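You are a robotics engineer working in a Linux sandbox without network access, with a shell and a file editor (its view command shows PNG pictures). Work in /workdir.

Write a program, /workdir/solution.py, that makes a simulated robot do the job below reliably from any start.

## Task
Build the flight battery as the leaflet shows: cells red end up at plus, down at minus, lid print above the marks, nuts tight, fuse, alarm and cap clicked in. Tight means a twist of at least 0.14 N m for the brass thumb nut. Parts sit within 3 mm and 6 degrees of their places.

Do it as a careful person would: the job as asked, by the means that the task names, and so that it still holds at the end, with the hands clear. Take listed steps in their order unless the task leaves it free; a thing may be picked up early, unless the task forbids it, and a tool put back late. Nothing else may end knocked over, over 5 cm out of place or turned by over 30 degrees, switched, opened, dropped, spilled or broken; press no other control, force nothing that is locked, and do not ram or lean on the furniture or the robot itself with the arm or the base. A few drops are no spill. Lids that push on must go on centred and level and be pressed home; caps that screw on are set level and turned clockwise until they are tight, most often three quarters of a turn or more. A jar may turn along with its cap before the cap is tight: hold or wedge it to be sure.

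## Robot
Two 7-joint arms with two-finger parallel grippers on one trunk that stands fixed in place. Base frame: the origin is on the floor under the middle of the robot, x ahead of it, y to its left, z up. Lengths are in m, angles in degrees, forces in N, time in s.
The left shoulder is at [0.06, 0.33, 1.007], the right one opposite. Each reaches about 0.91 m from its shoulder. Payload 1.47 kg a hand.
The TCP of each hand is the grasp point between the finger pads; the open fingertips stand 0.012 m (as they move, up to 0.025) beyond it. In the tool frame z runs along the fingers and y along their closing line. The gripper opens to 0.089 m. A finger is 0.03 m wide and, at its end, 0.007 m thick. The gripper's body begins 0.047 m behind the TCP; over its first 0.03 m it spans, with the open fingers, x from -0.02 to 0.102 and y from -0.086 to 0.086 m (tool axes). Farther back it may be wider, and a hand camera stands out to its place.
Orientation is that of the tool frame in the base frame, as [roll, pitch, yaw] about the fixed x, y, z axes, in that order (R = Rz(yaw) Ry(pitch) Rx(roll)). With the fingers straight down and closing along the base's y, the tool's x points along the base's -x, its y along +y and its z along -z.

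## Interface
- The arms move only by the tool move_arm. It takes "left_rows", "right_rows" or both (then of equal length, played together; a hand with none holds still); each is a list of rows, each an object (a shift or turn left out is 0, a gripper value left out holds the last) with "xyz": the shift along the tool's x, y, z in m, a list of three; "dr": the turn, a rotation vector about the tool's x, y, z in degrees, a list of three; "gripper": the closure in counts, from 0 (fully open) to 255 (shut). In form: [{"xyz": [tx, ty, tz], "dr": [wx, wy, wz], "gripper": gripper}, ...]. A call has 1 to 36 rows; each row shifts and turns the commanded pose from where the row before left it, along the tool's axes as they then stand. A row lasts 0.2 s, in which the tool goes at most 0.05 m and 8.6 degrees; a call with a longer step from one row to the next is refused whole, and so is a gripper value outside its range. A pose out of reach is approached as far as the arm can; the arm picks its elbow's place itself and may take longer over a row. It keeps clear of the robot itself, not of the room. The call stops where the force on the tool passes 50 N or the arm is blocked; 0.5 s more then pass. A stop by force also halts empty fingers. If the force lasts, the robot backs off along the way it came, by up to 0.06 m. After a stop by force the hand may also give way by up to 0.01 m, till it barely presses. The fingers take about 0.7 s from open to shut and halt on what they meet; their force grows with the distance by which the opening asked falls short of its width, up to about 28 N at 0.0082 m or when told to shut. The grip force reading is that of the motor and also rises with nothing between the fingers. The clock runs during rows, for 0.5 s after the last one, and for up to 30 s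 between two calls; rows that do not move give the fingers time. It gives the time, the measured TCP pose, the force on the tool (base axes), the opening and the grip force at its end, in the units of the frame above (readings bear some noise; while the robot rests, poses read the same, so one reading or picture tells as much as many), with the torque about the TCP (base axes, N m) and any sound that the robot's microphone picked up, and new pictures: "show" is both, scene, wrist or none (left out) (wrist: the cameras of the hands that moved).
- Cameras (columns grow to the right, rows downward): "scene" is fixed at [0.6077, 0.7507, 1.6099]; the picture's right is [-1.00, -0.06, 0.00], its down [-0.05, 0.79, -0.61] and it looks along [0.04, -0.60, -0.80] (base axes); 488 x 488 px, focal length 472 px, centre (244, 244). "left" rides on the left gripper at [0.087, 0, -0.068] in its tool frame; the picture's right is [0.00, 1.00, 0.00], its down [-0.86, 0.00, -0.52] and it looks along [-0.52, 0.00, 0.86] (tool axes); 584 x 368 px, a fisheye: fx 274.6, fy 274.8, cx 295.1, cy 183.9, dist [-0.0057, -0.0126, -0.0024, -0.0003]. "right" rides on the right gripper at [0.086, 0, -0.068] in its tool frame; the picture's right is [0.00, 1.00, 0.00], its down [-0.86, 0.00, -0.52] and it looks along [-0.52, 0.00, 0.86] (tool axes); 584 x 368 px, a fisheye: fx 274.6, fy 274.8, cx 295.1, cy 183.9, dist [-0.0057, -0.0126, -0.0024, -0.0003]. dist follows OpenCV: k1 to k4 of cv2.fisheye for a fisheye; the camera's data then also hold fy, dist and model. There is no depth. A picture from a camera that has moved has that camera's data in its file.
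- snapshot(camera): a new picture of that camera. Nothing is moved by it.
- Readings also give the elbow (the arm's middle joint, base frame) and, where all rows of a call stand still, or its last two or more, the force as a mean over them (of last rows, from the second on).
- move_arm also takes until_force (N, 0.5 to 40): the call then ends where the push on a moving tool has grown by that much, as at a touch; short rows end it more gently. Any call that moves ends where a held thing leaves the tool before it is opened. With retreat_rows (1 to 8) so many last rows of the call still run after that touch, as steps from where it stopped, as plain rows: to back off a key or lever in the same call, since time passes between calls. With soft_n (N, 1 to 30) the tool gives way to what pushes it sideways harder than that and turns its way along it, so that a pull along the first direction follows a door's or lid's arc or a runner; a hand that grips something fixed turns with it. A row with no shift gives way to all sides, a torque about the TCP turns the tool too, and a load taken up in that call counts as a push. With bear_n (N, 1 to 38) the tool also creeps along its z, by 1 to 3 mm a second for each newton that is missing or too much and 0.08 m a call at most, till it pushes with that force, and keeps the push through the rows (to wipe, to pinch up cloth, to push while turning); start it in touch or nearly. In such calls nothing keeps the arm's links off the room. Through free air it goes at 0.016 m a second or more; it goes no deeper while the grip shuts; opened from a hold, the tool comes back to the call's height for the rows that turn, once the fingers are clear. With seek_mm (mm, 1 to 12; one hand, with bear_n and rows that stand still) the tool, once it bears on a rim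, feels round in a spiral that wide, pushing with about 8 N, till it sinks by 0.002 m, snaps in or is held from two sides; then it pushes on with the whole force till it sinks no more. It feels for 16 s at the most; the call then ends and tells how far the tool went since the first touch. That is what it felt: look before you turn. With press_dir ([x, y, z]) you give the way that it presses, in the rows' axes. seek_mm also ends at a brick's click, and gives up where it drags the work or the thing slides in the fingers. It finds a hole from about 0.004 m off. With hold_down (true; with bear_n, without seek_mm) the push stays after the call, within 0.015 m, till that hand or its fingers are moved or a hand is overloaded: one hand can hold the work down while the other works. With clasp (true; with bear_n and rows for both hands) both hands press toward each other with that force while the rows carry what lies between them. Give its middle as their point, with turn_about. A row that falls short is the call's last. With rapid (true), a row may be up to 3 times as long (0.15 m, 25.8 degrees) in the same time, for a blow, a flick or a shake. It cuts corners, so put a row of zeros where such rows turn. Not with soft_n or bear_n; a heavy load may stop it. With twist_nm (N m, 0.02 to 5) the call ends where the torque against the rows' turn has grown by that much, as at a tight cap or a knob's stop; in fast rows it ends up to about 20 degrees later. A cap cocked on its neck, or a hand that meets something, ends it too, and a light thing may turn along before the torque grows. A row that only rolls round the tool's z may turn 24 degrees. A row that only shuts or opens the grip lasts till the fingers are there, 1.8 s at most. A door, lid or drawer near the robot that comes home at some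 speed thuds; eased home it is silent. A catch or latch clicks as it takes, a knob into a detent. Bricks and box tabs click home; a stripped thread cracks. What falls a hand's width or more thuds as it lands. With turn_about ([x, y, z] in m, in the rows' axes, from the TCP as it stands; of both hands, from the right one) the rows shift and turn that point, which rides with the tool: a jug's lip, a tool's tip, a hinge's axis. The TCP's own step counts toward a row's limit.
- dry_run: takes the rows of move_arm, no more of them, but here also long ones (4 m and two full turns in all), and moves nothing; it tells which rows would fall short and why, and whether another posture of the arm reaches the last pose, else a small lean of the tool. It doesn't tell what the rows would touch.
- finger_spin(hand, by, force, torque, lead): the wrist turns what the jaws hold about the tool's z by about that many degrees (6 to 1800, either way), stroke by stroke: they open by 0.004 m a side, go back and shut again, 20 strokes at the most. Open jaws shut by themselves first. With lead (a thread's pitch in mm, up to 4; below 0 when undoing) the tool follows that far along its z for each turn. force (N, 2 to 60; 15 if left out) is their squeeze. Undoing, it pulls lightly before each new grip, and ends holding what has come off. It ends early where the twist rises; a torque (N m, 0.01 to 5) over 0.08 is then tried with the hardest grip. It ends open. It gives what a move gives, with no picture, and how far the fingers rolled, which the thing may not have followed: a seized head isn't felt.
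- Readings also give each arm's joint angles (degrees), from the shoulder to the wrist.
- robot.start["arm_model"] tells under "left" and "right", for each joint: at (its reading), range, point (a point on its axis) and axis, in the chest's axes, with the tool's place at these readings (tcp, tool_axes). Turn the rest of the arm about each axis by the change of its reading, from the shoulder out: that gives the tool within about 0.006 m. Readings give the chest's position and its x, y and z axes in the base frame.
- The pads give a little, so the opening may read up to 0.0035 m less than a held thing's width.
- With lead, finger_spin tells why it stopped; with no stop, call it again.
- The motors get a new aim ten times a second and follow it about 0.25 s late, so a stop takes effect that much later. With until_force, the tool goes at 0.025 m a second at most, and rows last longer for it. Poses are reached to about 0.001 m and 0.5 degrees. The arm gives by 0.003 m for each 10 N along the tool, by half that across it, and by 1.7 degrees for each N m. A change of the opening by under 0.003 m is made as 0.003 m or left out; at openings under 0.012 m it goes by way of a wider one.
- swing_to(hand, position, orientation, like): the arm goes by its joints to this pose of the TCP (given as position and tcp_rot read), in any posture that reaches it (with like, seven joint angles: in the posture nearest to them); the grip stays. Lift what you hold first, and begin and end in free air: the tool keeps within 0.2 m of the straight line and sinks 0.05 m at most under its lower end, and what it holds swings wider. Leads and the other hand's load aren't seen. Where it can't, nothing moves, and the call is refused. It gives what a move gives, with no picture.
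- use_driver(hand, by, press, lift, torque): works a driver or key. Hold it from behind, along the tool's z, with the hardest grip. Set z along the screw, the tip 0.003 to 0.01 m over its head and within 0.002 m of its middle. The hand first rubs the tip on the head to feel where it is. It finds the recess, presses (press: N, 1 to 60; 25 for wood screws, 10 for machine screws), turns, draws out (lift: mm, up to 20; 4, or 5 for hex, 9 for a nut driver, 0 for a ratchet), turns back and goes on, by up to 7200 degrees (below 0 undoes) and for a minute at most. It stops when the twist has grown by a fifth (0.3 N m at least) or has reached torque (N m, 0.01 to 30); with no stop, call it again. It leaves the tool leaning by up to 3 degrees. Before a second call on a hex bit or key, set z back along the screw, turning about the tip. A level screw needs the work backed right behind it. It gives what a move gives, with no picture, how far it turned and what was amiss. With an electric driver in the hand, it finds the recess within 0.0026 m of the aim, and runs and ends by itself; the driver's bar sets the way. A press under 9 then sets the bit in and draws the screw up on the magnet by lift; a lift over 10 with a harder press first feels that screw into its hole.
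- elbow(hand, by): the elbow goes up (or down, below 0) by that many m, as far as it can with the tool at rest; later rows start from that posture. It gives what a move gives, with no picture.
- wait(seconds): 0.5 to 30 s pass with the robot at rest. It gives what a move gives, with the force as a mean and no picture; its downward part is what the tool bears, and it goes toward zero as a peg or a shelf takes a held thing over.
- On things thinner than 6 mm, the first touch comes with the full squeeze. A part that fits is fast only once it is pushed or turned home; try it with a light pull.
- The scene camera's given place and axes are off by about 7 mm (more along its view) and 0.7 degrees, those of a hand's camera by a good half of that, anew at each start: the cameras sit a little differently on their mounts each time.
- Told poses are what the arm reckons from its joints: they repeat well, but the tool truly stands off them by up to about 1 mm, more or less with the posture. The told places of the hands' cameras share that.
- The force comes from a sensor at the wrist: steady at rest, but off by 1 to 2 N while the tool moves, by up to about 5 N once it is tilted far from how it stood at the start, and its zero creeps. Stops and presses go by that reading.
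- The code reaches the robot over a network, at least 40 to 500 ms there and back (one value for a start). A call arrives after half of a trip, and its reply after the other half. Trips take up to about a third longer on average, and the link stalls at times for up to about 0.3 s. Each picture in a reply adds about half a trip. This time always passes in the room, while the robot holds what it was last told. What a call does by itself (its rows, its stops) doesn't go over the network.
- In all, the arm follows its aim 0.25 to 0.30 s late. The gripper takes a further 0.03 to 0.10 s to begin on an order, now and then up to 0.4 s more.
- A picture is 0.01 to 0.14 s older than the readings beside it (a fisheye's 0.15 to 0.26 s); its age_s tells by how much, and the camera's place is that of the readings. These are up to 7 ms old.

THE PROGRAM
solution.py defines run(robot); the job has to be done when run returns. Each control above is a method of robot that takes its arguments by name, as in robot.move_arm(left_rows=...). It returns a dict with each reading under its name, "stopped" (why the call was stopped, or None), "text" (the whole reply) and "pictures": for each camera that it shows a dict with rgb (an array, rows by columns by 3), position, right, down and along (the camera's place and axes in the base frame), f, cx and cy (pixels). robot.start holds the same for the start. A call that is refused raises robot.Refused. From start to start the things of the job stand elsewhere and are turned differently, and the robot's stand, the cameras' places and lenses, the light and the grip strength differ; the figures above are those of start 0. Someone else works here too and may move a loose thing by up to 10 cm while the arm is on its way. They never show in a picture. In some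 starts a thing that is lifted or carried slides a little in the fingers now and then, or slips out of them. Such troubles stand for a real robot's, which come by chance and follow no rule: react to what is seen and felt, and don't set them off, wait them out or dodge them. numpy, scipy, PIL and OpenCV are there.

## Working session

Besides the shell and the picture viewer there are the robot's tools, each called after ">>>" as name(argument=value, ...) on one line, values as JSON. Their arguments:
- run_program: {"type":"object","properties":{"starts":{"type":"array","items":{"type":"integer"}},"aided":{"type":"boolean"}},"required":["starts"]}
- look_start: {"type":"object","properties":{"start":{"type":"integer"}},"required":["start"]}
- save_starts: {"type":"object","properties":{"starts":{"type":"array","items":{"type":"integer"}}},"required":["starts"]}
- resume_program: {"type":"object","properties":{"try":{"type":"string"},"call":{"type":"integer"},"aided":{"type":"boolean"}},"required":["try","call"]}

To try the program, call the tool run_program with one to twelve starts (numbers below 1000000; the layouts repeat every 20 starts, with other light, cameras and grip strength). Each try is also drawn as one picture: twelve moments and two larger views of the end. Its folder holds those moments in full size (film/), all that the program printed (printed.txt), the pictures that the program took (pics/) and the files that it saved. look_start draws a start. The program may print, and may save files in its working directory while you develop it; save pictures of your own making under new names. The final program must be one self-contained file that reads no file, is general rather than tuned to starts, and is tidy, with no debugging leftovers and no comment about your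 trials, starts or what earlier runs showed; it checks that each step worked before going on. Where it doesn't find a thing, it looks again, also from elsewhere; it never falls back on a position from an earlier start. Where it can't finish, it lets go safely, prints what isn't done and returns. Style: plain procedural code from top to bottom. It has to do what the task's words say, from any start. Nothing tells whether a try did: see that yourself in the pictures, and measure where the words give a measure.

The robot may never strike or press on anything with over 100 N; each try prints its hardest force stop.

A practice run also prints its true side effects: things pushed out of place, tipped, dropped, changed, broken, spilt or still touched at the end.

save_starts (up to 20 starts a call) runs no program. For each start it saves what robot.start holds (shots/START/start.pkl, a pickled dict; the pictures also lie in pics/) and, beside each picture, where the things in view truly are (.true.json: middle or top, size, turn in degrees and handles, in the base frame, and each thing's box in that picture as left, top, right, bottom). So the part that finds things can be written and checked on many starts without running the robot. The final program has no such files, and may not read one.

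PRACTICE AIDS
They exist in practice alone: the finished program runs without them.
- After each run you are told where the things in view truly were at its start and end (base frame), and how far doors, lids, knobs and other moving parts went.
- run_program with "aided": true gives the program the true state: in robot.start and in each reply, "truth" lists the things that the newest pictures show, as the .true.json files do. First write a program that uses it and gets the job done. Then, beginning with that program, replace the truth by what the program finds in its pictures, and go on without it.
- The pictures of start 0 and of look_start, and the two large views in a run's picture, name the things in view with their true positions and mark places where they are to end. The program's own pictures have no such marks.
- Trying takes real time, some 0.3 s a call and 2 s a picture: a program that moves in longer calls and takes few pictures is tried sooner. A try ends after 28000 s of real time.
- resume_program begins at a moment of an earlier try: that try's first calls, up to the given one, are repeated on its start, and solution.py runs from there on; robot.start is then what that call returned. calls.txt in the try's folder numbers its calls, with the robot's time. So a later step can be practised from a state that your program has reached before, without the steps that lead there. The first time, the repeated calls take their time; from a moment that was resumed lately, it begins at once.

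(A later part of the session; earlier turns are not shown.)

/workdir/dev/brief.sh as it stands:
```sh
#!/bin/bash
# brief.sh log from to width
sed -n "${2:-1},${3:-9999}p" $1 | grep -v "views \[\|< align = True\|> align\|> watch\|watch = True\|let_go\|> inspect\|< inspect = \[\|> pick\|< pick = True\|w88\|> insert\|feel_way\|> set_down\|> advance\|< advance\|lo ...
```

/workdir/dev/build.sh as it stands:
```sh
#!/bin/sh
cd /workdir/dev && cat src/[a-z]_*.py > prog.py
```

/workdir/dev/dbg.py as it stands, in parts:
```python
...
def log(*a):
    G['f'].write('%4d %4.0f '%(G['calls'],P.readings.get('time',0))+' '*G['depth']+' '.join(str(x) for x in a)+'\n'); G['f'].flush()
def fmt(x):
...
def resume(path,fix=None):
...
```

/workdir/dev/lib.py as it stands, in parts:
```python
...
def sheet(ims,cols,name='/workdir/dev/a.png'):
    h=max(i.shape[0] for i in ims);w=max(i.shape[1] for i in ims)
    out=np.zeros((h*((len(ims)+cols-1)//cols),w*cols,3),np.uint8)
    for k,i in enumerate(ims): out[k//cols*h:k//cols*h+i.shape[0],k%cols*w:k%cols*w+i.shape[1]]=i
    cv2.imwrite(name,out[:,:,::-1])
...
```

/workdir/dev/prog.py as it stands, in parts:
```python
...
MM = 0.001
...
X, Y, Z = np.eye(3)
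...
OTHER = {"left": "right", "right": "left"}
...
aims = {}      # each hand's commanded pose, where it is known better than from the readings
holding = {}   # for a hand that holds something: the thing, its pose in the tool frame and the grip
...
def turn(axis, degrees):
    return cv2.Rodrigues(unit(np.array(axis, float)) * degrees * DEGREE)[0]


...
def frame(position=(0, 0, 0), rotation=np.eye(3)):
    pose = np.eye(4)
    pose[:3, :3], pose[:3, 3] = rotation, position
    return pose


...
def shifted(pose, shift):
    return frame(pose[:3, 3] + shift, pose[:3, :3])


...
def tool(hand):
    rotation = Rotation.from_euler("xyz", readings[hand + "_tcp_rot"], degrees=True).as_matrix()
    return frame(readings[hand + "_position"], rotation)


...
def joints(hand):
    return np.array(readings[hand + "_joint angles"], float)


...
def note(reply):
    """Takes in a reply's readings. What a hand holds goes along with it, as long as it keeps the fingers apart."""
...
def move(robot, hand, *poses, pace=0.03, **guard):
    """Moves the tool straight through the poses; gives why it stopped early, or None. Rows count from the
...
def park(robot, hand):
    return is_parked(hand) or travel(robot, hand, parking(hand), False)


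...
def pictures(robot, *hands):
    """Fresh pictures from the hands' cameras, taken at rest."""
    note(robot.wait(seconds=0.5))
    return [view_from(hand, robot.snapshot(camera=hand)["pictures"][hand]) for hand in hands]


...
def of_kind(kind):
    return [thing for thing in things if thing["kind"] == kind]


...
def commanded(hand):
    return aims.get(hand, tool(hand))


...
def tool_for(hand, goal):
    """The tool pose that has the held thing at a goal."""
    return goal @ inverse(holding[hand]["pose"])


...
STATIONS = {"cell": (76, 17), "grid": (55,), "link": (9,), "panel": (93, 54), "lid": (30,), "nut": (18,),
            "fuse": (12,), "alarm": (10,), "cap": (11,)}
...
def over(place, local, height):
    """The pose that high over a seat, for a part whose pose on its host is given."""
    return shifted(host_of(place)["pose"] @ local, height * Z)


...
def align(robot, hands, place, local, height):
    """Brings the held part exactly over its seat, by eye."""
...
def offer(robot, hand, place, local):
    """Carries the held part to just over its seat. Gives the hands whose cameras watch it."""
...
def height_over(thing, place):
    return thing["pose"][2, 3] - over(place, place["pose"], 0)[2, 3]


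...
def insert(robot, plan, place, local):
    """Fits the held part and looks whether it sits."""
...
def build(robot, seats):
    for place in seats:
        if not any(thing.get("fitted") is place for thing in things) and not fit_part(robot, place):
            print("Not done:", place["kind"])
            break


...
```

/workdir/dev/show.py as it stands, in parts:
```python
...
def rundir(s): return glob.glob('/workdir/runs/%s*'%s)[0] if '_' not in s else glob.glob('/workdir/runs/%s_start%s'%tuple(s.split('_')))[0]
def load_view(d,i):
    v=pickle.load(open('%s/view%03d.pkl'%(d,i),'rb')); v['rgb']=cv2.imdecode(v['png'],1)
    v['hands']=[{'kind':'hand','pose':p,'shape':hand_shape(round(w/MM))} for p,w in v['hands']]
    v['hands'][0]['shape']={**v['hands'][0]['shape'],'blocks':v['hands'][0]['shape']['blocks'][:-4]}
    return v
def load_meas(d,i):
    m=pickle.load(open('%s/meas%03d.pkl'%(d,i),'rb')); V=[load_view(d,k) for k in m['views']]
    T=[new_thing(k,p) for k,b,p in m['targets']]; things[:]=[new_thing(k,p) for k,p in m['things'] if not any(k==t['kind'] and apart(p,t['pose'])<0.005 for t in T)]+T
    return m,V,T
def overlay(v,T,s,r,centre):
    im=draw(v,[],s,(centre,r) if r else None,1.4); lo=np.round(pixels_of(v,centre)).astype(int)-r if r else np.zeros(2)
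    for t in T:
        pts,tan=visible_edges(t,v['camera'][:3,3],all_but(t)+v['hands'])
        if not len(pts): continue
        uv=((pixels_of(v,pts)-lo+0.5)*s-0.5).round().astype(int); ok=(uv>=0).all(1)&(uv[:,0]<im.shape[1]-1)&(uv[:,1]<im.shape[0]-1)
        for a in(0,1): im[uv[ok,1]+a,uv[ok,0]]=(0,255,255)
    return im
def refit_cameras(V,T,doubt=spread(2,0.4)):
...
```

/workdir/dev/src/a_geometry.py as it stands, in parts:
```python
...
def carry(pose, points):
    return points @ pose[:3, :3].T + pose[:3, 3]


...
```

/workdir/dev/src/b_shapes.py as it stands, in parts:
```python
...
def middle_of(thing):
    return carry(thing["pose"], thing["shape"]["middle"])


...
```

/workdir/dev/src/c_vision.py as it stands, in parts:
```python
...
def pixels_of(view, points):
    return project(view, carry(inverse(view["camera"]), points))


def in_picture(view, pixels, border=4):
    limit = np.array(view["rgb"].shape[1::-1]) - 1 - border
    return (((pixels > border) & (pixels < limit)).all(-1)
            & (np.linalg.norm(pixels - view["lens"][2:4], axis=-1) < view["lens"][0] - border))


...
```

```bash
cd /workdir; cat > dev/res.sh <<'EOF'
#!/bin/bash
# res.sh run_dir call : make solution.py resume there
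cat > /workdir/solution.py <<EOT
import sys; sys.path.insert(0,'/workdir/dev')
import dbg
def run(robot): dbg.run(robot,dbg.resume('/workdir/runs/$1/state$(printf %04d $2).pkl'))
EOT
EOF
cat > dev/full.sh <<'EOF'
#!/bin/bash
cd /workdir/dev; ./build.sh
cat > /workdir/solution.py <<EOT
import sys; sys.path.insert(0,'/workdir/dev')
import dbg
def run(robot): dbg.run(robot)
EOT
EOF
chmod +x dev/*.sh; dev/res.sh 011_start0 875
```

```text
(no output)
```

>>> resume_program(try="011_start0", call=875)

```text
start 0: the program ran to its end; ended at 1643 s after 250 calls; force stops 0; side effects: pack nut0 is still touched; picture: runs/012_start0/film.png
truly, at the start (base frame, m): pack base middle [0.683, 0.018, 0.8], turned -68.0 degrees; blue cell middle [0.625, 0.528, 0.775], turned 42.0 degrees; blue cell middle [0.558, 0.271, 0.783], turned -96.0 degrees; blue cell middle [0.623, 0.264, 0.783], turned -96.0 degrees; blue cell middle [0.629, 0.324, 0.783], turned -96.0 degrees; blue cell middle [0.552, 0.211, 0.783], turned -96.0 degrees; blue cell middle [0.617, 0.205, 0.783], turned -96.0 degrees; side panel middle [0.713, 0.255, 0.793], turned -96.0 degrees; side panel middle [0.783, 0.249, 0.793], turned -96.0 degrees; cell grid middle [0.74, -0.294, 0.76], turned -92.0 degrees; copper link middle [0.699, -0.125, 0.748], turned -2.0 degrees; copper link middle [0.52, 0.017, 0.748], turned 70.0 degrees; copper link middle [0.495, -0.24, 0.748], turned 99.0 degrees; pack lid middle [0.854, -0.308, 0.756], turned 111.0 degrees; brass thumb nut middle [0.605, -0.338, 0.755], turned -132.0 degrees; brass thumb nut middle [0.546, -0.423, 0.75], turned -2.0 degrees
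truly, at the end (base frame, m): pack base middle [0.606, -0.001, 0.8], turned -90.0 degrees; side panel middle [0.59, -0.002, 0.791], turned -90.0 degrees; cell grid middle [0.606, -0.001, 0.823], turned 90.0 degrees; pack lid middle [0.606, -0.001, 0.846], turned -90.0 degrees; brass thumb nut middle [0.604, 0.088, 0.874], turned 78.0 degrees; brass thumb nut middle [0.546, -0.423, 0.75], turned -2.0 degrees; blade fuse middle [0.651, -0.381, 0.752], turned 94.0 degrees; voltage alarm middle [0.683, -0.233, 0.755], turned 130.0 degrees; dust cap middle [0.674, -0.279, 0.754], turned -117.0 degrees; cell rack middle [0.676, 0.259, 0.755], turned -96.0 degrees; leaflet middle [1.017, 0.052, 0.873], turned -100.0 degrees; fittings board middle [0.691, -0.292, 0.748], turned -92.0 degrees
```

```bash
cd /workdir/dev; ./brief.sh ../runs/012_start0/log.txt | grep -v "^ *[0-9]* [0-9]* \. \(left\|right\) .* w[0-9.]* $"
```

```text
 875 1268 > fit_part(seat(lid [0. 0. 96.]))
 886 1288 < plan_transfer(lid[854.9 -308.3 755.1] up[0.04 0.08 1.] yaw110.4 arr [0.0] True) = None 
 886 1288 < plan_transfer(lid[854.9 -308.3 755.1] up[0.04 0.08 1.] yaw110.4) = plan(right c6.3 X place lean 30 open 29/29) 
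 890 1296 measure#1 pick lid 279/384 d[0.23 -0.27 0.47] r[-1. 0.6 0.]
 890 1296 measure#2 pick lid 1300/1557 d[0.16 -0.36 0.35] r[-0.3 0.2 -0.1]
 900 1312 measure#3 lid 239/301 d[-0.72 0.03 0.37] r[0.1 0.7 -0.1]
 915 1336 < plan_transfer(lid[671.3 -540. 748.9] up[0. 0. 1.] yaw69.9 arr [0.0] True) = plan(right c0.1 Y place lean 0 open 58/58) 
 919 1345 measure#4 pick lid 299/329 d[0.39 0.08 1.] r[-0.6 -0.3 -0.]
 919 1345 measure#5 pick lid 1473/1639 d[0.31 -0.05 0.81] r[-0.2 -0.1 -0.]
 933 1369 measure#6 lid 376/458 d[0.69 -0.21 0.04] r[-0. -0.1 -0.]; base 187/205 d[2.46 0.47 0.19] r[0. -0. 0.5]
 933 1369 < misfit 0.0025 
 937 1372 measure#7 lid 370/464 d[-0.31 0.67 0.04] r[0. -0. -0.]; base 186/201 d[0.44 0.74 0.13] r[-0. -0. 0.]
 937 1372 < misfit 0.0010 
 942 1376 measure#8 lid 378/476 d[0.07 -0.16 0.] r[0. 0. -0.]; base 182/197 d[0.14 0.06 0.09] r[-0. -0. -0.]
 942 1376 < misfit 0.0009 
 944 1378 . right [606.9 -1. 884.9] F [-0.6,-0.4,0.6] w42.0 stopped in row 11 (right hand): TOUCH 
 944 1381 < height 0.0238 
 948 1383 measure#9 lid 381/474 d[-0.03 0.16 0.3] r[0. -0. 0.]; base 182/192 d[0.27 -0.1 0.12] r[0. -0. 0.]
 948 1383 < misfit 0.0006 
 950 1385 . right [607.1 -1.4 883.9] F [-1.8,-0.9,0.2] w42.0 stopped in row 11 (right hand): TOUCH 
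 950 1388 < height 0.0231 
 954 1390 measure#10 lid 388/488 d[0.26 -0.36 -0.3] r[-0. -0. 0.1]; base 180/195 d[0.03 0.01 0.09] r[-0. -0. -0.]
 954 1390 < misfit 0.0010 
 957 1393 . right [607. -1.3 885.3] F [-0.8,-0.4,-0.1] w42.0 stopped in row 11 (right hand): TOUCH 
 957 1396 < height 0.0242 
 961 1398 measure#11 lid 372/473 d[-0.24 -0.06 0.08] r[0.1 0. -0.]; base 182/193 d[0.15 -0.05 0.09] r[-0. -0. -0.]
 961 1398 < misfit 0.0009 
 964 1401 . right [607.7 -0.3 885.3] F [-1.1,-0.2,1.0] w42.0 stopped in row 11 (right hand): TOUCH 
 964 1404 < height 0.0243 
 968 1406 measure#12 lid 392/476 d[-0.14 -0.09 -0.23] r[-0. -0. -0.]; base 181/194 d[-0.14 0. -0.08] r[-0. -0. -0.]
 968 1406 < misfit 0.0015 
 971 1408 . right [606.6 -0.6 885.3] F [-0.9,-0.6,0.2] w42.0 stopped in row 10 (right hand): TOUCH 
 971 1411 < height 0.0242 
 975 1413 measure#13 lid 379/476 d[0.06 0.31 0.12] r[-0. 0. 0.]; base 183/193 d[-0.26 0.13 -0.03] r[-0. -0. 0.]
 975 1413 < misfit 0.0005 
 978 1416 . right [607.6 -2.1 884.8] F [-0.6,-0.1,0.8] w42.0 stopped in row 11 (right hand): TOUCH 
 978 1419 < height 0.0238 
 982 1421 measure#14 lid 387/485 d[0.14 -0.12 -0.11] r[0.1 0. -0.]; base 183/193 d[0.45 -0.07 0.] r[-0. -0. -0.]
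 982 1421 < misfit 0.0008 
 985 1424 . right [607.9 -0.4 885.1] F [-0.5,-0.4,1.1] w42.0 stopped in row 11 (right hand): TOUCH 
 985 1427 < height 0.0240 
 989 1429 measure#15 lid 393/489 d[-0.02 -0.15 -0.11] r[0. 0. 0.1]; base 182/195 d[-0.33 -0.11 -0.02] r[-0. -0. 0.]
 989 1429 < misfit 0.0012 
 992 1432 . right [606.2 -1.8 882.7] F [-1.0,-1.0,-0.7] w42.0 stopped in row 11 (right hand): TOUCH 
 992 1435 < height 0.0215 
 993 1436 > recover(seat(lid [0. 0. 96.]))
 993 1436 > put_away(right [0.0,0.0,1.0])
 998 1444 measure#16 lid 208/249 d[-0.02 0.18 0.45] r[0.1 0. -0.1]
1002 1452 measure#17 lid 214/254 d[0.92 0.19 -0.06] r[-0. -0.1 0.]
1007 1461 < put_away = None 
1009 1466 < recover = None 
1023 1491 < plan_transfer(lid[700.7 -60.2 749.3] up[-0. -0.01 1.] yaw90.2 arr [0.0] True) = plan(right c1.7 Y place lean 0 open 47/58) 
1029 1500 measure#18 pick lid 277/310 d[-0.32 0.61 0.57] r[-0.2 0.2 0.]
1029 1500 measure#19 pick lid 1441/1626 d[-0.3 0.35 0.56] r[-0. 0.1 0.]
1044 1526 measure#20 lid 421/516 d[0.54 -0.21 -0.26] r[0.3 -0.2 0.1]; base 173/216 d[0.23 -0.11 -0.03] r[0. -0. -0.2]
1044 1526 < misfit 0.0013 
1049 1530 measure#21 lid 439/526 d[0.03 -0.46 -0.13] r[0. -0.2 -0.]; base 167/188 d[-0.27 -0.27 -0.02] r[0. -0. 0.]
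1049 1530 < misfit 0.0007 
1051 1532 . right [607.5 -6.4 884.6] F [-0.9,-0.9,1.1] w42.0 stopped in row 12 (right hand): TOUCH 
1051 1535 < height 0.0233 
1055 1537 measure#22 lid 437/527 d[0.06 0.16 0.07] r[-0. -0.1 -0.1]; base 169/187 d[0.09 -0.22 -0.02] r[0. -0. 0.1]
1055 1537 < misfit 0.0012 
1057 1539 . right [607. -5.8 885.] F [-0.9,-0.8,1.1] w42.0 stopped in row 10 (right hand): TOUCH 
1057 1542 < height 0.0238 
1061 1544 measure#23 lid 435/514 d[-0.29 0.13 0.06] r[0. -0. -0.]; base 170/185 d[-0.38 0.25 0.15] r[-0. -0. -0.]
1061 1544 < misfit 0.0015 
1065 1547 measure#24 lid 442/527 d[0.32 -0.15 0.14] r[0. -0.1 0.]; base 171/187 d[0.19 0.06 0.16] r[-0. -0. -0.1]
1065 1547 < misfit 0.0002 
1068 1550 . right [606.1 -6.6 883.1] F [-1.0,-0.4,-0.7] w42.0 stopped in row 12 (right hand): TOUCH 
1068 1553 < height 0.0219 
1072 1555 measure#25 lid 435/526 d[-0.04 0.17 -0.2] r[-0.1 0. 0.1]; base 169/188 d[0.04 -0.04 0.06] r[-0. -0. -0.]
1072 1555 < misfit 0.0012 
1075 1558 . right [608.2 -5.6 885.1] F [-0.7,-0.4,0.6] w42.0 stopped in row 11 (right hand): TOUCH 
1075 1561 < height 0.0238 
1079 1563 measure#26 lid 442/528 d[-0.03 0.44 0.26] r[0.1 0. -0.1]; base 169/184 d[0.2 0.32 0.09] r[-0. -0. -0.]
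1079 1563 < misfit 0.0011 
1082 1566 . right [606.3 -6.7 861.2] F [-1.6,-1.4,1.1] w42.0 stopped in row 33 (right hand): TOUCH 
1082 1573 < height 0.0001 
1087 1578 measure#27 is_seated lid 577/695 d[-1.15 -0.46 -0.58] r[0.3 -0.4 0.7]; base 192/230 d[-1.05 -0.42 0.52] r[0. -0. 0.3]
1087 1578 < seated True 
1087 1578 > fit_part(seat(nut [-89. 0. 12.]))
1101 1603 < plan_transfer(nut[607.1 -338.7 754.1] up[0. 0.01 1.] yaw-156.0) = plan(right c0.9 Y place lean 0 open 36/36) 
1105 1609 measure#28 pick nut 105/126 d[-1.13 0.75 -0.68] r[0.2 -1.4 0.]
1105 1609 measure#29 pick nut 395/515 d[-0.72 0.39 -0.02] r[0.1 -0.2 0.]
1119 1637 measure#30 nut 178/226 d[2.06 0.42 0.92] r[0.4 1.2 0.]; lid 742/866 d[0.43 0.58 -0.67] r[-0. -0. 0.3]
1119 1637 < misfit 0.0017 
1123 1640 measure#31 nut 168/224 d[0.46 -0.41 -0.38] r[-0.2 -1.2 0.]; lid 730/850 d[0.01 -0.07 -0.69] r[-0. -0. 0.]
1123 1640 < misfit 0.0009 
1125 1643 > tighten([right,left] seat(nut [-89. 0. 12.]) P[-89. 0. 12.] z[-0. 0. 1.] x[0.26 0.97 0.])
1125 1643 exit
1125 1643 END real 196 cpu 31 mem 161
```

```bash
cd /workdir/dev; python3 show.py 012 1.3 0 m24 m13
```

```text
view 45 shift [-0.66 -1.52  0.49] [-0.1   0.05  0.27]
view 25 shift [-0.86 -0.72  0.63] [-0.07  0.01  0.29]
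```

View /workdir/dev/a.png

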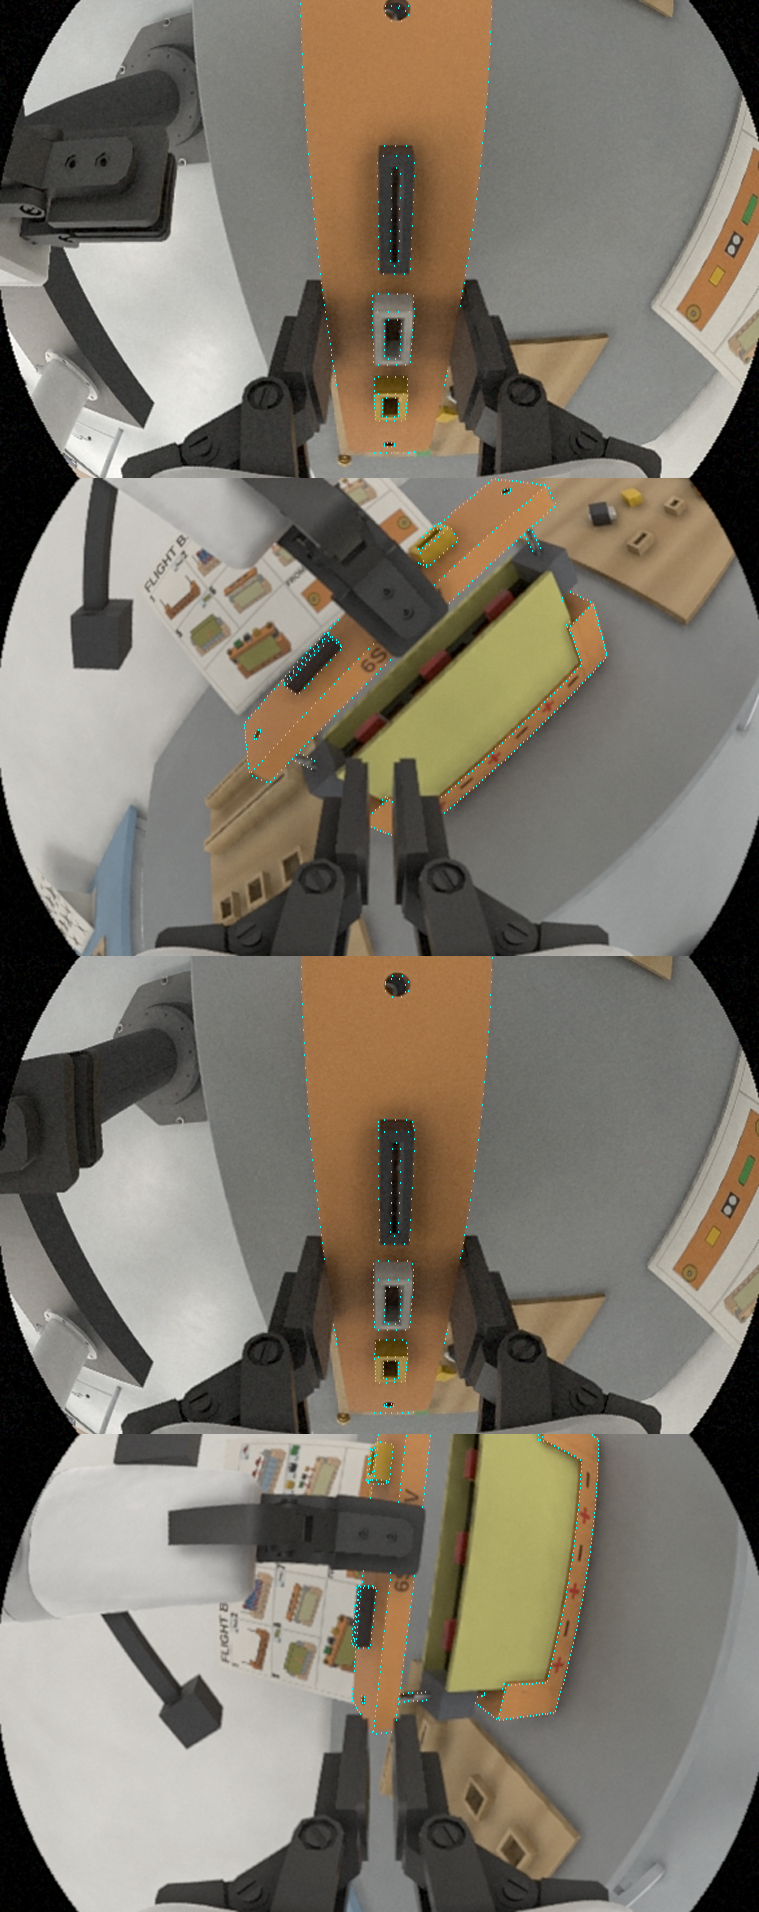

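```bash
cd /workdir; ls runs/012_start0/state*; cat > solution.py <<'EOF'
import sys; sys.path.insert(0,'/workdir/dev')
import dbg
from dbg import P,G,log
from prog import *
def fix(robot,s):
    plan,place,local=s['args']; hand=plan['hand']; thing=holding[hand]['thing']
    hands=P.offer(robot,hand,place,local); h=STATIONS['lid'][-1]*MM
    for dx,dy,yaw in ((0,0,0),(1,0,0),(0,1,0),(-1,-1,0),(0,0,0.3),(0,0,-0.3),(0,0,0.6),(0,0,-0.6)):
        P.align(robot,hands,place,local,h)
        c=commanded(hand); move(robot,hand,frame(c[:3,3]+np.array([dx,dy,-4])*MM,turn(Z,yaw)@c[:3,:3]),pace=2*MM)
        aims.pop(hand,None)
        r=note(robot.move_arm(**{hand+'_rows':[{}]*2},bear_n=8,seek_mm=2,press_dir=(-Z@c[:3,:3]).tolist()))
        log('RESULT',dx,dy,yaw,'%.1f'%((thing['pose'][2,3]-over(place,local,0)[2,3])*1000))
        move(robot,hand,shifted(tool(hand),(over(place,local,h)[2,3]-thing['pose'][2,3])*Z),pace=4*MM)
    return True
def run(robot): dbg.run(robot,dbg.resume('/workdir/runs/012_start0/state1036.pkl',fix))
EOF
```

```text
runs/012_start0/state0875.pkl
runs/012_start0/state0926.pkl
runs/012_start0/state0993.pkl
runs/012_start0/state1036.pkl
runs/012_start0/state1087.pkl
runs/012_start0/state1112.pkl
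runs/012_start0/state1125.pkl
```

>>> resume_program(try="012_start0", call=1036)

```text
start 0: the program ran to its end; ended at 1673 s after 90 calls; force stops 0; side effects: pack lid is still touched; picture: runs/013_start0/film.png
truly, at the start (base frame, m): pack base middle [0.683, 0.018, 0.8], turned -68.0 degrees; blue cell middle [0.625, 0.528, 0.775], turned 42.0 degrees; blue cell middle [0.558, 0.271, 0.783], turned -96.0 degrees; blue cell middle [0.623, 0.264, 0.783], turned -96.0 degrees; blue cell middle [0.629, 0.324, 0.783], turned -96.0 degrees; blue cell middle [0.552, 0.211, 0.783], turned -96.0 degrees; blue cell middle [0.617, 0.205, 0.783], turned -96.0 degrees; side panel middle [0.713, 0.255, 0.793], turned -96.0 degrees; side panel middle [0.783, 0.249, 0.793], turned -96.0 degrees; cell grid middle [0.74, -0.294, 0.76], turned -92.0 degrees; copper link middle [0.699, -0.125, 0.748], turned -2.0 degrees; copper link middle [0.52, 0.017, 0.748], turned 70.0 degrees; copper link middle [0.495, -0.24, 0.748], turned 99.0 degrees; pack lid middle [0.854, -0.308, 0.756], turned 111.0 degrees; brass thumb nut middle [0.605, -0.338, 0.755], turned -132.0 degrees; brass thumb nut middle [0.546, -0.423, 0.75], turned -2.0 degrees
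truly, at the end (base frame, m): pack base middle [0.606, -0.001, 0.8], turned -90.0 degrees; side panel middle [0.622, -0.002, 0.791], turned -90.0 degrees; side panel middle [0.59, -0.001, 0.791], turned -90.0 degrees; cell grid middle [0.606, -0.001, 0.823], turned 90.0 degrees; copper link middle [0.606, 0.049, 0.824], turned -90.0 degrees; copper link middle [0.606, -0.001, 0.824], turned -90.0 degrees; copper link middle [0.606, -0.051, 0.824], turned 90.0 degrees; pack lid middle [0.608, -0.002, 0.877], turned -91.0 degrees; brass thumb nut middle [0.606, -0.338, 0.755], turned -132.0 degrees; brass thumb nut middle [0.546, -0.423, 0.75], turned -2.0 degrees; blade fuse middle [0.651, -0.381, 0.752], turned 94.0 degrees; voltage alarm middle [0.683, -0.233, 0.755], turned 130.0 degrees; dust cap middle [0.674, -0.279, 0.754], turned -117.0 degrees; cell rack middle [0.676, 0.259, 0.755], turned -96.0 degrees; fittings board middle [0.691, -0.292, 0.748], turned -92.0 degrees; leaflet middle [1.017, 0.052, 0.873], turned -100.0 degrees
```

```bash
cd /workdir/dev; ./brief.sh ../runs/013_start0/log.txt 1 999 420 | grep -v misfit
```

```text
1044 1526 measure#1 lid 435/516 d[0.54 -0.15 -0.04] r[0.3 -0.1 0.1]; base 180/218 d[-0.03 -0.37 -0.11] r[0. -0. -0.1]
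1048 1530 measure#2 lid 431/522 d[0.14 -0.31 -0.33] r[0. -0.2 0.]; base 173/197 d[0.24 -0.11 -0.1] r[0. -0. -0.]
1050 1531 . right [607.1 -5.9 891.9] F [-0.7,-0.5,-0.7] w42.0 
1053 1534 measure#3 lid 437/520 d[-0.22 0.2 0.01] r[-0.1 -0.1 0.]; base 173/191 d[-0.31 0.19 -0.06] r[-0. -0. 0.]
1056 1536 . right [607.6 -9.3 872.6] F [-1.0,-1.2,0.5] w42.0 stopped in row 2 (right hand): it sank and bears again,or is held from two sides; the commanded pose is now the measured one the right tool went since the first touch: [-0.0005,-0.0031,-0.0116] | 
1056 1541 RESULT 0 0 0 11.9
1060 1544 measure#4 lid 429/555 d[0.2 -0.56 0.88] r[2.2 0. 0.]; base 173/199 d[0.06 -0.64 -0.] r[0. -0. 0.]
1064 1547 measure#5 lid 449/535 d[0.02 0.11 0.15] r[0.3 -0. 0.]; base 168/187 d[-0.32 0.76 0.03] r[-0. -0. -0.2]
1067 1550 . right [606.1 -4.9 860.3] F [-1.2,-1.1,0.7] w42.0 stopped in row 2 (right hand): it sank and bears again,or is held from two sides; the commanded pose is now the measured one the right tool went since the first touch: [-0.0027,-0.0008,-0.0243] | 
1067 1558 RESULT 1 0 0 -0.1
1071 1561 measure#6 lid 444/536 d[-0.08 0.01 -0.23] r[1.1 0. -0.1]; base 169/186 d[-0.12 0.2 0.01] r[-0. -0. -0.1]
1074 1564 . right [606.4 -5. 860.6] F [-1.6,-1.1,0.8] w42.0 stopped in row 2 (right hand): it sank and bears again,or is held from two sides; the commanded pose is now the measured one the right tool went since the first touch: [-0.0013,-0.0018,-0.0235] | 
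1074 1571 RESULT 0 1 0 -0.1
1078 1574 measure#7 lid 449/539 d[-0.08 -0.16 0.68] r[1.4 0.1 -0.1]; base 169/187 d[-0.25 0.06 0.03] r[-0. -0. -0.]
1082 1577 measure#8 lid 442/538 d[0.08 0.12 -0.08] r[0. 0. 0.1]; base 165/186 d[0.22 -0.04 0.05] r[-0. -0. -0.]
1085 1580 . right [606.8 -4.6 859.8] F [-3.9,-0.1,7.4] w42.0 the right tool went since the first touch: [0.0007,0.0001,-0.0001]
1085 1599 RESULT -1 -1 0 -0.4
1089 1603 measure#9 lid 448/540 d[-0.14 -0.03 0.2] r[0.2 0.1 0.2]; base 165/177 d[0.54 0.06 0.08] r[0. -0. -0.3]
1093 1606 measure#10 lid 458/540 d[0.24 0.08 -0.01] r[0. -0. -0.]; base 167/187 d[0.07 -0.07 0.01] r[0. -0. -0.]
1096 1609 . right [607.2 -6.9 871.8] F [-0.6,-1.0,0.3] w42.0 stopped in row 2 (right hand): it sank and bears again,or is held from two sides; the commanded pose is now the measured one the right tool went since the first touch: [-0.0005,-0.0037,-0.0119] | 
1096 1614 RESULT 0 0 0.3 12.2
1100 1617 measure#11 lid 262/554 d[-0.11 -0.71 1.08] r[1.7 -0.1 -0.]; base 173/198 d[-0.1 -0.14 -0.08] r[0. -0. 0.1]
1100 1617 < follow_slide(right) = None 
1100 1617 measure#12 lid 223/552 d[-0.12 -2.85 4.03] r[1.5 -0.1 0.]; base 175/200 d[-1.47 0.98 0.09] r[-0. -0. 0.2]
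1104 1620 measure#13 lid 439/539 d[0.13 0.08 -0.87] r[0.9 -0.2 -0.1]; base 170/186 d[-0.04 0.33 -0.09] r[0. -0. -0.1]
1107 1624 . right [605.7 -2.7 859.1] F [-0.4,-1.3,0.6] w42.0 stopped in row 2 (right hand): it sank and bears again,or is held from two sides; the commanded pose is now the measured one the right tool went since the first touch: [-0.0018,-0.0009,-0.024] | 
1107 1630 RESULT 0 0 -0.3 -0.6
1111 1634 measure#14 lid 436/535 d[0.02 -0.06 0.18] r[0.4 -0.1 -0.1]; base 173/186 d[-0.64 0.07 -0.05] r[0. -0. 0.1]
1114 1637 . right [606.7 -3.4 859.1] F [0.7,2.3,5.0] w42.0 the right tool went since the first touch: [-0.0003,-0.0006,-0.0002]
1114 1656 RESULT 0 0 0.6 -0.4
1118 1660 measure#15 lid 459/546 d[-0.32 0.44 0.21] r[0.2 0. -0.]; base 166/170 d[1.14 0.27 -0.01] r[0. -0. 0.1]
1122 1663 measure#16 lid 454/536 d[0.22 -0.28 0.24] r[0. -0. -0.]; base 165/185 d[-0.06 -0.21 -0.] r[-0. -0. 0.]
1125 1666 . right [607.9 -5.1 871.6] F [-0.5,-1.4,0.0] w42.0 stopped in row 2 (right hand): it sank and bears again,or is held from two sides; the commanded pose is now the measured one the right tool went since the first touch: [-0.0006,-0.0032,-0.0113] | 
1125 1671 RESULT 0 0 -0.6 12.7
1126 1673 END real 153 cpu 7 mem 137
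```

```bash
cd /workdir/dev; cat > t15.py <<'EOF'
from show import *
ims=[]
for run,i,side in eval(sys.argv[1]):
    d=rundir(run); m,V,T=load_meas(d,i); refit_cameras(V[1:],T)
    base=of_kind('base')[0]
    for v in V:
        c=carry(base['pose'],np.array([side*89,0,110])*MM)
        if in_picture(v,pixels_of(v,c),-5): ims.append(overlay(v,[base]+of_kind('grid'),4,35,c))
lib.sheet(ims,5)
EOF
python3 t15.py "[('009',i,s) for i in (63,66,75) for s in (1,-1)]+[('012',24,1),('012',24,-1),('012',31,-1)]" | tail -1; grep -n "measure#6[0-9]\|measure#7[0-9]" ../runs/009_start0/log.txt | cut -c1-70 | tr -s ' ' | cut -d' ' -f4-6 | tr '\n' ';'
```

```text
view 59 shift [-0.83 -0.7   1.37] [0.14 0.01 0.04]
measure#60 pick grid;measure#61 pick grid;measure#62 measure_fit grid;measure#63 measure_fit grid;measure#64 measure_fit grid;measure#65 measure_fit grid;measure#66 pick link;measure#67 pick link;measure#68 measure_fit link;measure#69 measure_fit link;measure#70 measure_fit link;measure#71 measure_fit link;measure#72 pick link;measure#73 pick link;measure#74 measure_fit link;measure#75 measure_fit link;measure#76 measure_fit link;measure#77 pick link;measure#78 pick link;measure#79 measure_fit link;
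```

View /workdir/dev/a.png

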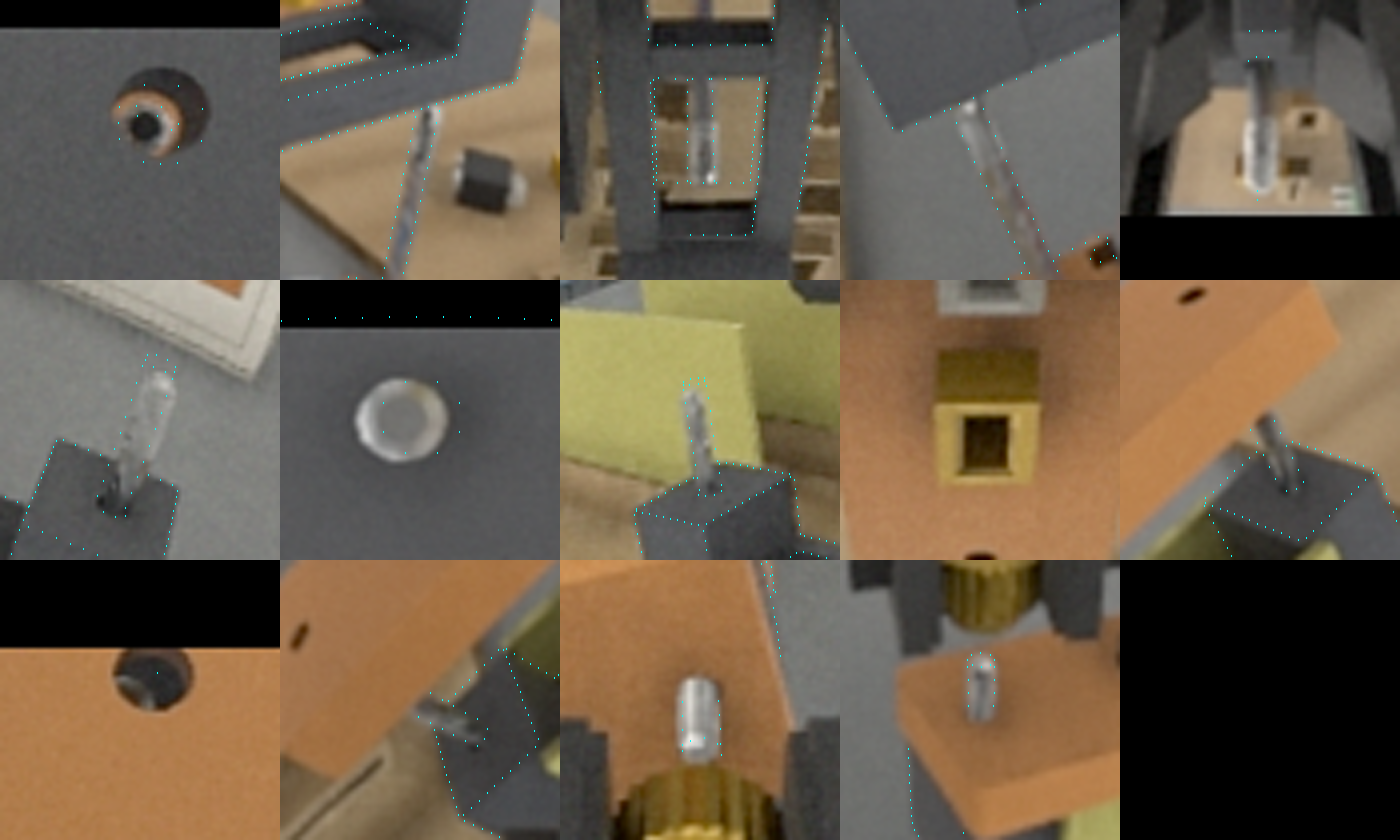

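```bash
cd /workdir; cat > solution.py <<'EOF'
import sys; sys.path.insert(0,'/workdir/dev')
import dbg
from dbg import P,G,log
from prog import *
def fix(robot,s):
    hands,place,local=s['args']; hand=hands[0]; thing=holding[hand]['thing']
    P.align(robot,hands,place,local,16*MM)
    log('inhand',dbg.fmt(holding[hand]['pose']))
    move(robot,hand,tool_for(hand,over(place,local,-2*MM)),pace=MM,until_force=3); P.height_over(thing,place)
    P.pictures(robot,*hands); holding.clear(); z0=tool(hand)[2,3]
    for k in range(5):
        r=note(robot.finger_spin(hand=hand,by=720,force=15,torque=0.2,lead=0.8)); log('dz',(tool(hand)[2,3]-z0)*1000, [k for k in r if not k.startswith(('left','right','chest'))])
        P.pictures(robot,*hands)
        if 'twist' in r['text'] or 'torque' in str(r['stopped']): break
    return True
def run(robot): dbg.run(robot,dbg.resume('/workdir/runs/012_start0/state1125.pkl',fix))
EOF
```

```text
(no output)
```

>>> resume_program(try="012_start0", call=1125)

```text
start 0: the program ran to its end; ended at 1705 s after 28 calls; force stops 0; side effects: pack nut0 on the floor; pack base is still touched; picture: runs/014_start0/film.png
truly, at the start (base frame, m): pack base middle [0.683, 0.018, 0.8], turned -68.0 degrees; blue cell middle [0.625, 0.528, 0.775], turned 42.0 degrees; blue cell middle [0.558, 0.271, 0.783], turned -96.0 degrees; blue cell middle [0.623, 0.264, 0.783], turned -96.0 degrees; blue cell middle [0.629, 0.324, 0.783], turned -96.0 degrees; blue cell middle [0.552, 0.211, 0.783], turned -96.0 degrees; blue cell middle [0.617, 0.205, 0.783], turned -96.0 degrees; side panel middle [0.713, 0.255, 0.793], turned -96.0 degrees; side panel middle [0.783, 0.249, 0.793], turned -96.0 degrees; cell grid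 middle [0.74, -0.294, 0.76], turned -92.0 degrees; copper link middle [0.699, -0.125, 0.748], turned -2.0 degrees; copper link middle [0.52, 0.017, 0.748], turned 70.0 degrees; copper link middle [0.495, -0.24, 0.748], turned 99.0 degrees; pack lid middle [0.854, -0.308, 0.756], turned 111.0 degrees; brass thumb nut middle [0.605, -0.338, 0.755], turned -132.0 degrees; brass thumb nut middle [0.546, -0.423, 0.75], turned -2.0 degrees
truly, at the end (base frame, m): pack base middle [0.606, -0.002, 0.8], turned -90.0 degrees; blue cell middle [0.606, 0.061, 0.781], turned 160.0 degrees; side panel middle [0.622, -0.002, 0.79], turned -90.0 degrees; side panel middle [0.59, -0.002, 0.79], turned -90.0 degrees; cell grid middle [0.606, -0.001, 0.823], turned 90.0 degrees; pack lid middle [0.606, -0.001, 0.846], turned -90.0 degrees; brass thumb nut middle [0.546, -0.423, 0.75], turned -2.0 degrees; blade fuse middle [0.651, -0.381, 0.752], turned 94.0 degrees; voltage alarm middle [0.683, -0.233, 0.755], turned 130.0 degrees; dust cap middle [0.674, -0.279, 0.754], turned -117.0 degrees; cell rack middle [0.676, 0.259, 0.755], turned -96.0 degrees; leaflet middle [1.017, 0.052, 0.873], turned -100.0 degrees; fittings board middle [0.691, -0.292, 0.748], turned -92.0 degrees
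```

```bash
cd /workdir/dev; cat ../runs/014_start0/log.txt | cut -c1-600
```

```text
1125 1640 > align([right,left] seat(nut [-89.   0.  12.]) P[-89.   0.  12.] z[-0.  0.  1.] x[0.26 0.97 0.  ] 0.0160)
1128 1642  views [(1, 'r'), (2, 'l')]
1128 1642  measure#1 measure_held nut 77/110 d[ 0.84 -0.25 -0.86] r[0.1 0.4 0. ]; lid 357/413 d[-0.13 -0.07 -0.48] r[ 0. -0. -0.]
1128 1642  < follow_slide(right) = None 
1128 1642  measure#2 measure_held nut 51/123 d[ 0.42 -0.02 -0.12] r[-0.7 -2.8 -0. ]; lid 356/412 d[-0.13 -0.07 -0.49] r[ 0. -0. -0.]
1128 1642  < misfit(nut[607.   87.3 871.4] up[-0.  0.  1.] yaw-14.5 m0.80 f0.77 P[606.4  87.6 863.5] z[-0. -0.  1.] x[ 0.97 -0.25  0.  ]) = 0.0007 
1129 1644 < align = None 
1129 1644 inhand P[-3.2  0.6 29.2] z[-0.01 -0.   -1.  ] x[-1.   -0.    0.01]
1130 1644 . move_arm right [603.1  87.8 886.5] F [-0.8, -1.0, 0.6] T [0.16, -0.1, 0.02] w19.6 stopped in row 9 (right hand): TOUCH 
1130 1647 < height_over(nut[606.5  87.5 864.8] up[-0.  0.  1.] yaw-14.5 m0.80 f0.77 seat(nut [-89.   0.  12.])) = 0.0098 
1133 1648 views [(3, 'r'), (4, 'l')]
1134 1648 . finger_spin right [600.   89.4 886.8] F [-0.9, -0.9, -0.1] T [0.16, -0.12, 0.02] w14.4 the grip shut on nothing fingers rolled: 300.0 | strokes: 2 | stopped: 
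1134 1670 dz 0.300000000000078 ['stopped', 'text', 'time', 'fingers rolled', 'strokes', 'pictures']
1137 1671 views [(5, 'r'), (6, 'l')]
1138 1671 . finger_spin right [601.   88.3 884. ] F [-0.5, -1.5, 1.1] T [0.15, -0.14, 0.01] w0.0 the grip shut on nothing heard: thud, thud | fingers rolled: 180.0 | strokes: 2 | stopped: 
1138 1691 dz -2.4999999999999467 ['stopped', 'text', 'time', 'heard', 'fingers rolled', 'strokes', 'pictures']
1141 1692 views [(7, 'r'), (8, 'l')]
1142 1692 . finger_spin right [600.9  88.5 884. ] F [-0.5, -1.4, 0.9] T [0.15, -0.13, 0.02] w0.0 the jaws are shut, and hold nothing fingers rolled: 0.0 | strokes: 0 | stopped: 
1142 1695 dz -2.4999999999999467 ['stopped', 'text', 'time', 'fingers rolled', 'strokes', 'pictures']
1145 1696 views [(9, 'r'), (10, 'l')]
1146 1696 . finger_spin right [600.8  88.5 884. ] F [-0.6, -1.2, 0.9] T [0.13, -0.14, 0.02] w0.0 the jaws are shut, and hold nothing fingers rolled: 0.0 | strokes: 0 | stopped: 
1146 1699 dz -2.4999999999999467 ['stopped', 'text', 'time', 'fingers rolled', 'strokes', 'pictures']
1149 1700 views [(11, 'r'), (12, 'l')]
1150 1700 . finger_spin right [600.8  88.5 884. ] F [-0.7, -1.2, 1.0] T [0.14, -0.15, 0.01] w0.0 the jaws are shut, and hold nothing fingers rolled: 0.0 | strokes: 0 | stopped: 
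1150 1703 dz -2.4999999999999467 ['stopped', 'text', 'time', 'fingers rolled', 'strokes', 'pictures']
1153 1704 views [(13, 'r'), (14, 'l')]
1153 1704 END real 72 cpu 2 mem 129
```

```bash
cd /workdir/dev; cat > t16.py <<'EOF'
from show import *
ims=[]
d=rundir('012'); m,V,T=load_meas(d,29); 
for v in V: ims.append(overlay(v,T,4,42,middle_of(T[0])))
d=rundir('014'); m,V,T=load_meas(d,1); refit_cameras(V[1:],T)
for v in V: ims.append(overlay(v,T,3,56,middle_of(T[0])))
for i in range(3,9): ims.append(overlay(load_view(d,i),[],3,56,middle_of(T[0])))
lib.sheet(ims,4)
EOF
python3 t16.py
```

```text
view 2 shift [0. 0. 0.] [0. 0. 0.]
```

View /workdir/dev/a.png

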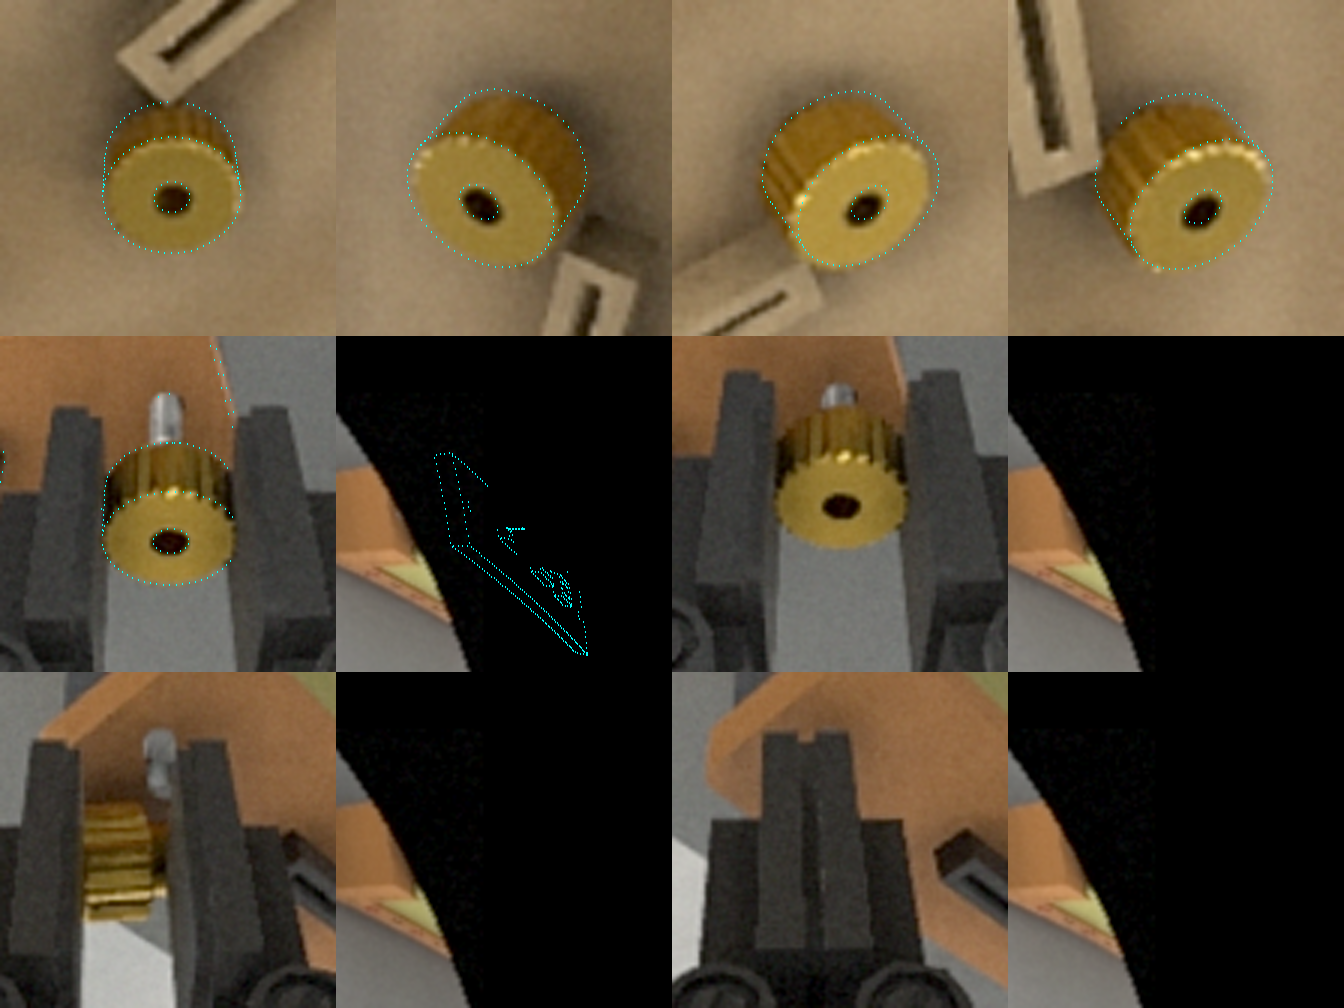

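```bash
cd /workdir/runs; paste <(sed -n 1112,1127p 012_start0/calls.txt) <(sed -n 1112,1127p 014_start0/calls.txt); grep -n "REFUSED" 0{09,11,12}_start0/log.txt | cut -c1-250; cd ../dev; python3 - <<'EOF'
from show import *
import dbg
for r,i in (('012',58),('012',59),('014',1),('014',2)):
    v=load_view(rundir(r),i); print(v['hand'],dbg.fmt(v['hands'][0]['pose']),dbg.fmt(v['camera']))
EOF
```

```text
1112 1620.8 s move_arm	1112 1620.8 s move_arm
1113 1625.4 s swing_to	1113 1625.4 s swing_to
1114 1626.5 s move_arm	1114 1626.5 s move_arm
1115 1634.3 s swing_to	1115 1631.0 s swing_to
1116 1635.8 s move_arm	1116 1632.5 s move_arm
1117 1637.0 s wait	1117 1633.7 s wait
1118 1637.1 s snapshot	1118 1633.8 s snapshot
1119 1637.4 s snapshot	1119 1634.1 s snapshot
1120 1639.0 s move_arm	1120 1635.8 s move_arm
1121 1640.2 s wait	1121 1637.0 s wait
1122 1640.3 s snapshot	1122 1637.2 s snapshot
1123 1640.6 s snapshot	1123 1637.5 s snapshot
1124 1642.0 s move_arm	1124 1638.8 s move_arm
1125 1643.0 s move_arm	1125 1639.7 s move_arm
	1126 1641.5 s wait
	1127 1641.7 s snapshot
right P[603.9  87.2 896.5] z[ 0.02 -0.01 -1.  ] x[-0.97  0.25 -0.02] P[520.3 106.3 963.8] z[ 0.52 -0.13 -0.85] x[ 0.25  0.97 -0.  ]
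left P[486.3 139.8 870.6] z[ 0.87 -0.39 -0.3 ] x[ 0.28 -0.12  0.95] P[451.  156.1 970.9] z[ 0.6  -0.28 -0.75] x[-0.42 -0.91  0.01]
right P[603.6  87.6 893.1] z[ 0.01 -0.   -1.  ] x[-0.97  0.25 -0.01] P[520.8 106.1 961.5] z[ 0.51 -0.13 -0.85] x[0.25 0.97 0.  ]
left P[411.9 433.7 940.8] z[ 0.26 -0.   -0.97] x[ 0.97 -0.    0.26] P[ 476.1  433.5 1027.8] z[-0.28 -0.01 -0.96] x[-0.   -1.    0.01]
```

```bash
cd /workdir; cat > solution.py <<'EOF'
import sys; sys.path.insert(0,'/workdir/dev')
import dbg
from dbg import P,G,log
from prog import *
def fix(robot,s):
    plan,place,local=s['args']; hand=plan['hand']; thing=holding[hand]['thing']
    hands=P.offer(robot,hand,place,local)
    P.align(robot,hands,place,local,16*MM)
    log('inhand',dbg.fmt(holding[hand]['pose']),joints(hand)); rows=hand+'_rows'
    for dx,dy in ((3,0),(0,3),(1.5,0),(0,1.5),(0,-1.5),(-1.5,0),(0.7,0),(0,0)):
        g=shifted(tool_for(hand,over(place,local,15*MM)),np.array([dx,dy,0])*MM); move(robot,hand,g,pace=3*MM)
        move(robot,hand,shifted(g,-12*MM*Z),pace=0.4*MM,until_force=3); log('RESULT',dx,dy,'%.1f'%((thing['pose'][2,3]-over(place,local,0)[2,3])*1000))
        if dx or dy: move(robot,hand,g,pace=3*MM)
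    P.pictures(robot,*hands); park(robot,OTHER[hand])
    z0=tool(hand)[2,3]; axis=holding[hand]['pose'][:3,3]
    for k in range(2):
        r=note(robot.move_arm(**{rows:[{'dr':[0,0,8]}]*10},bear_n=4,turn_about=axis.tolist(),twist_nm=0.15)); log('dz',(tool(hand)[2,3]-z0)*1000,joints(hand))
        aims.clear(); g=tool(hand); st=move(robot,hand,shifted(g,3*MM*Z),pace=0.3*MM,until_force=4); log('pull',st)
        move(robot,hand,g,pace=MM,until_force=3)
    P.pictures(robot,hand)
    return True
def run(robot): dbg.run(robot,dbg.resume('/workdir/runs/012_start0/state1112.pkl',fix))
EOF
```

```text
(no output)
```

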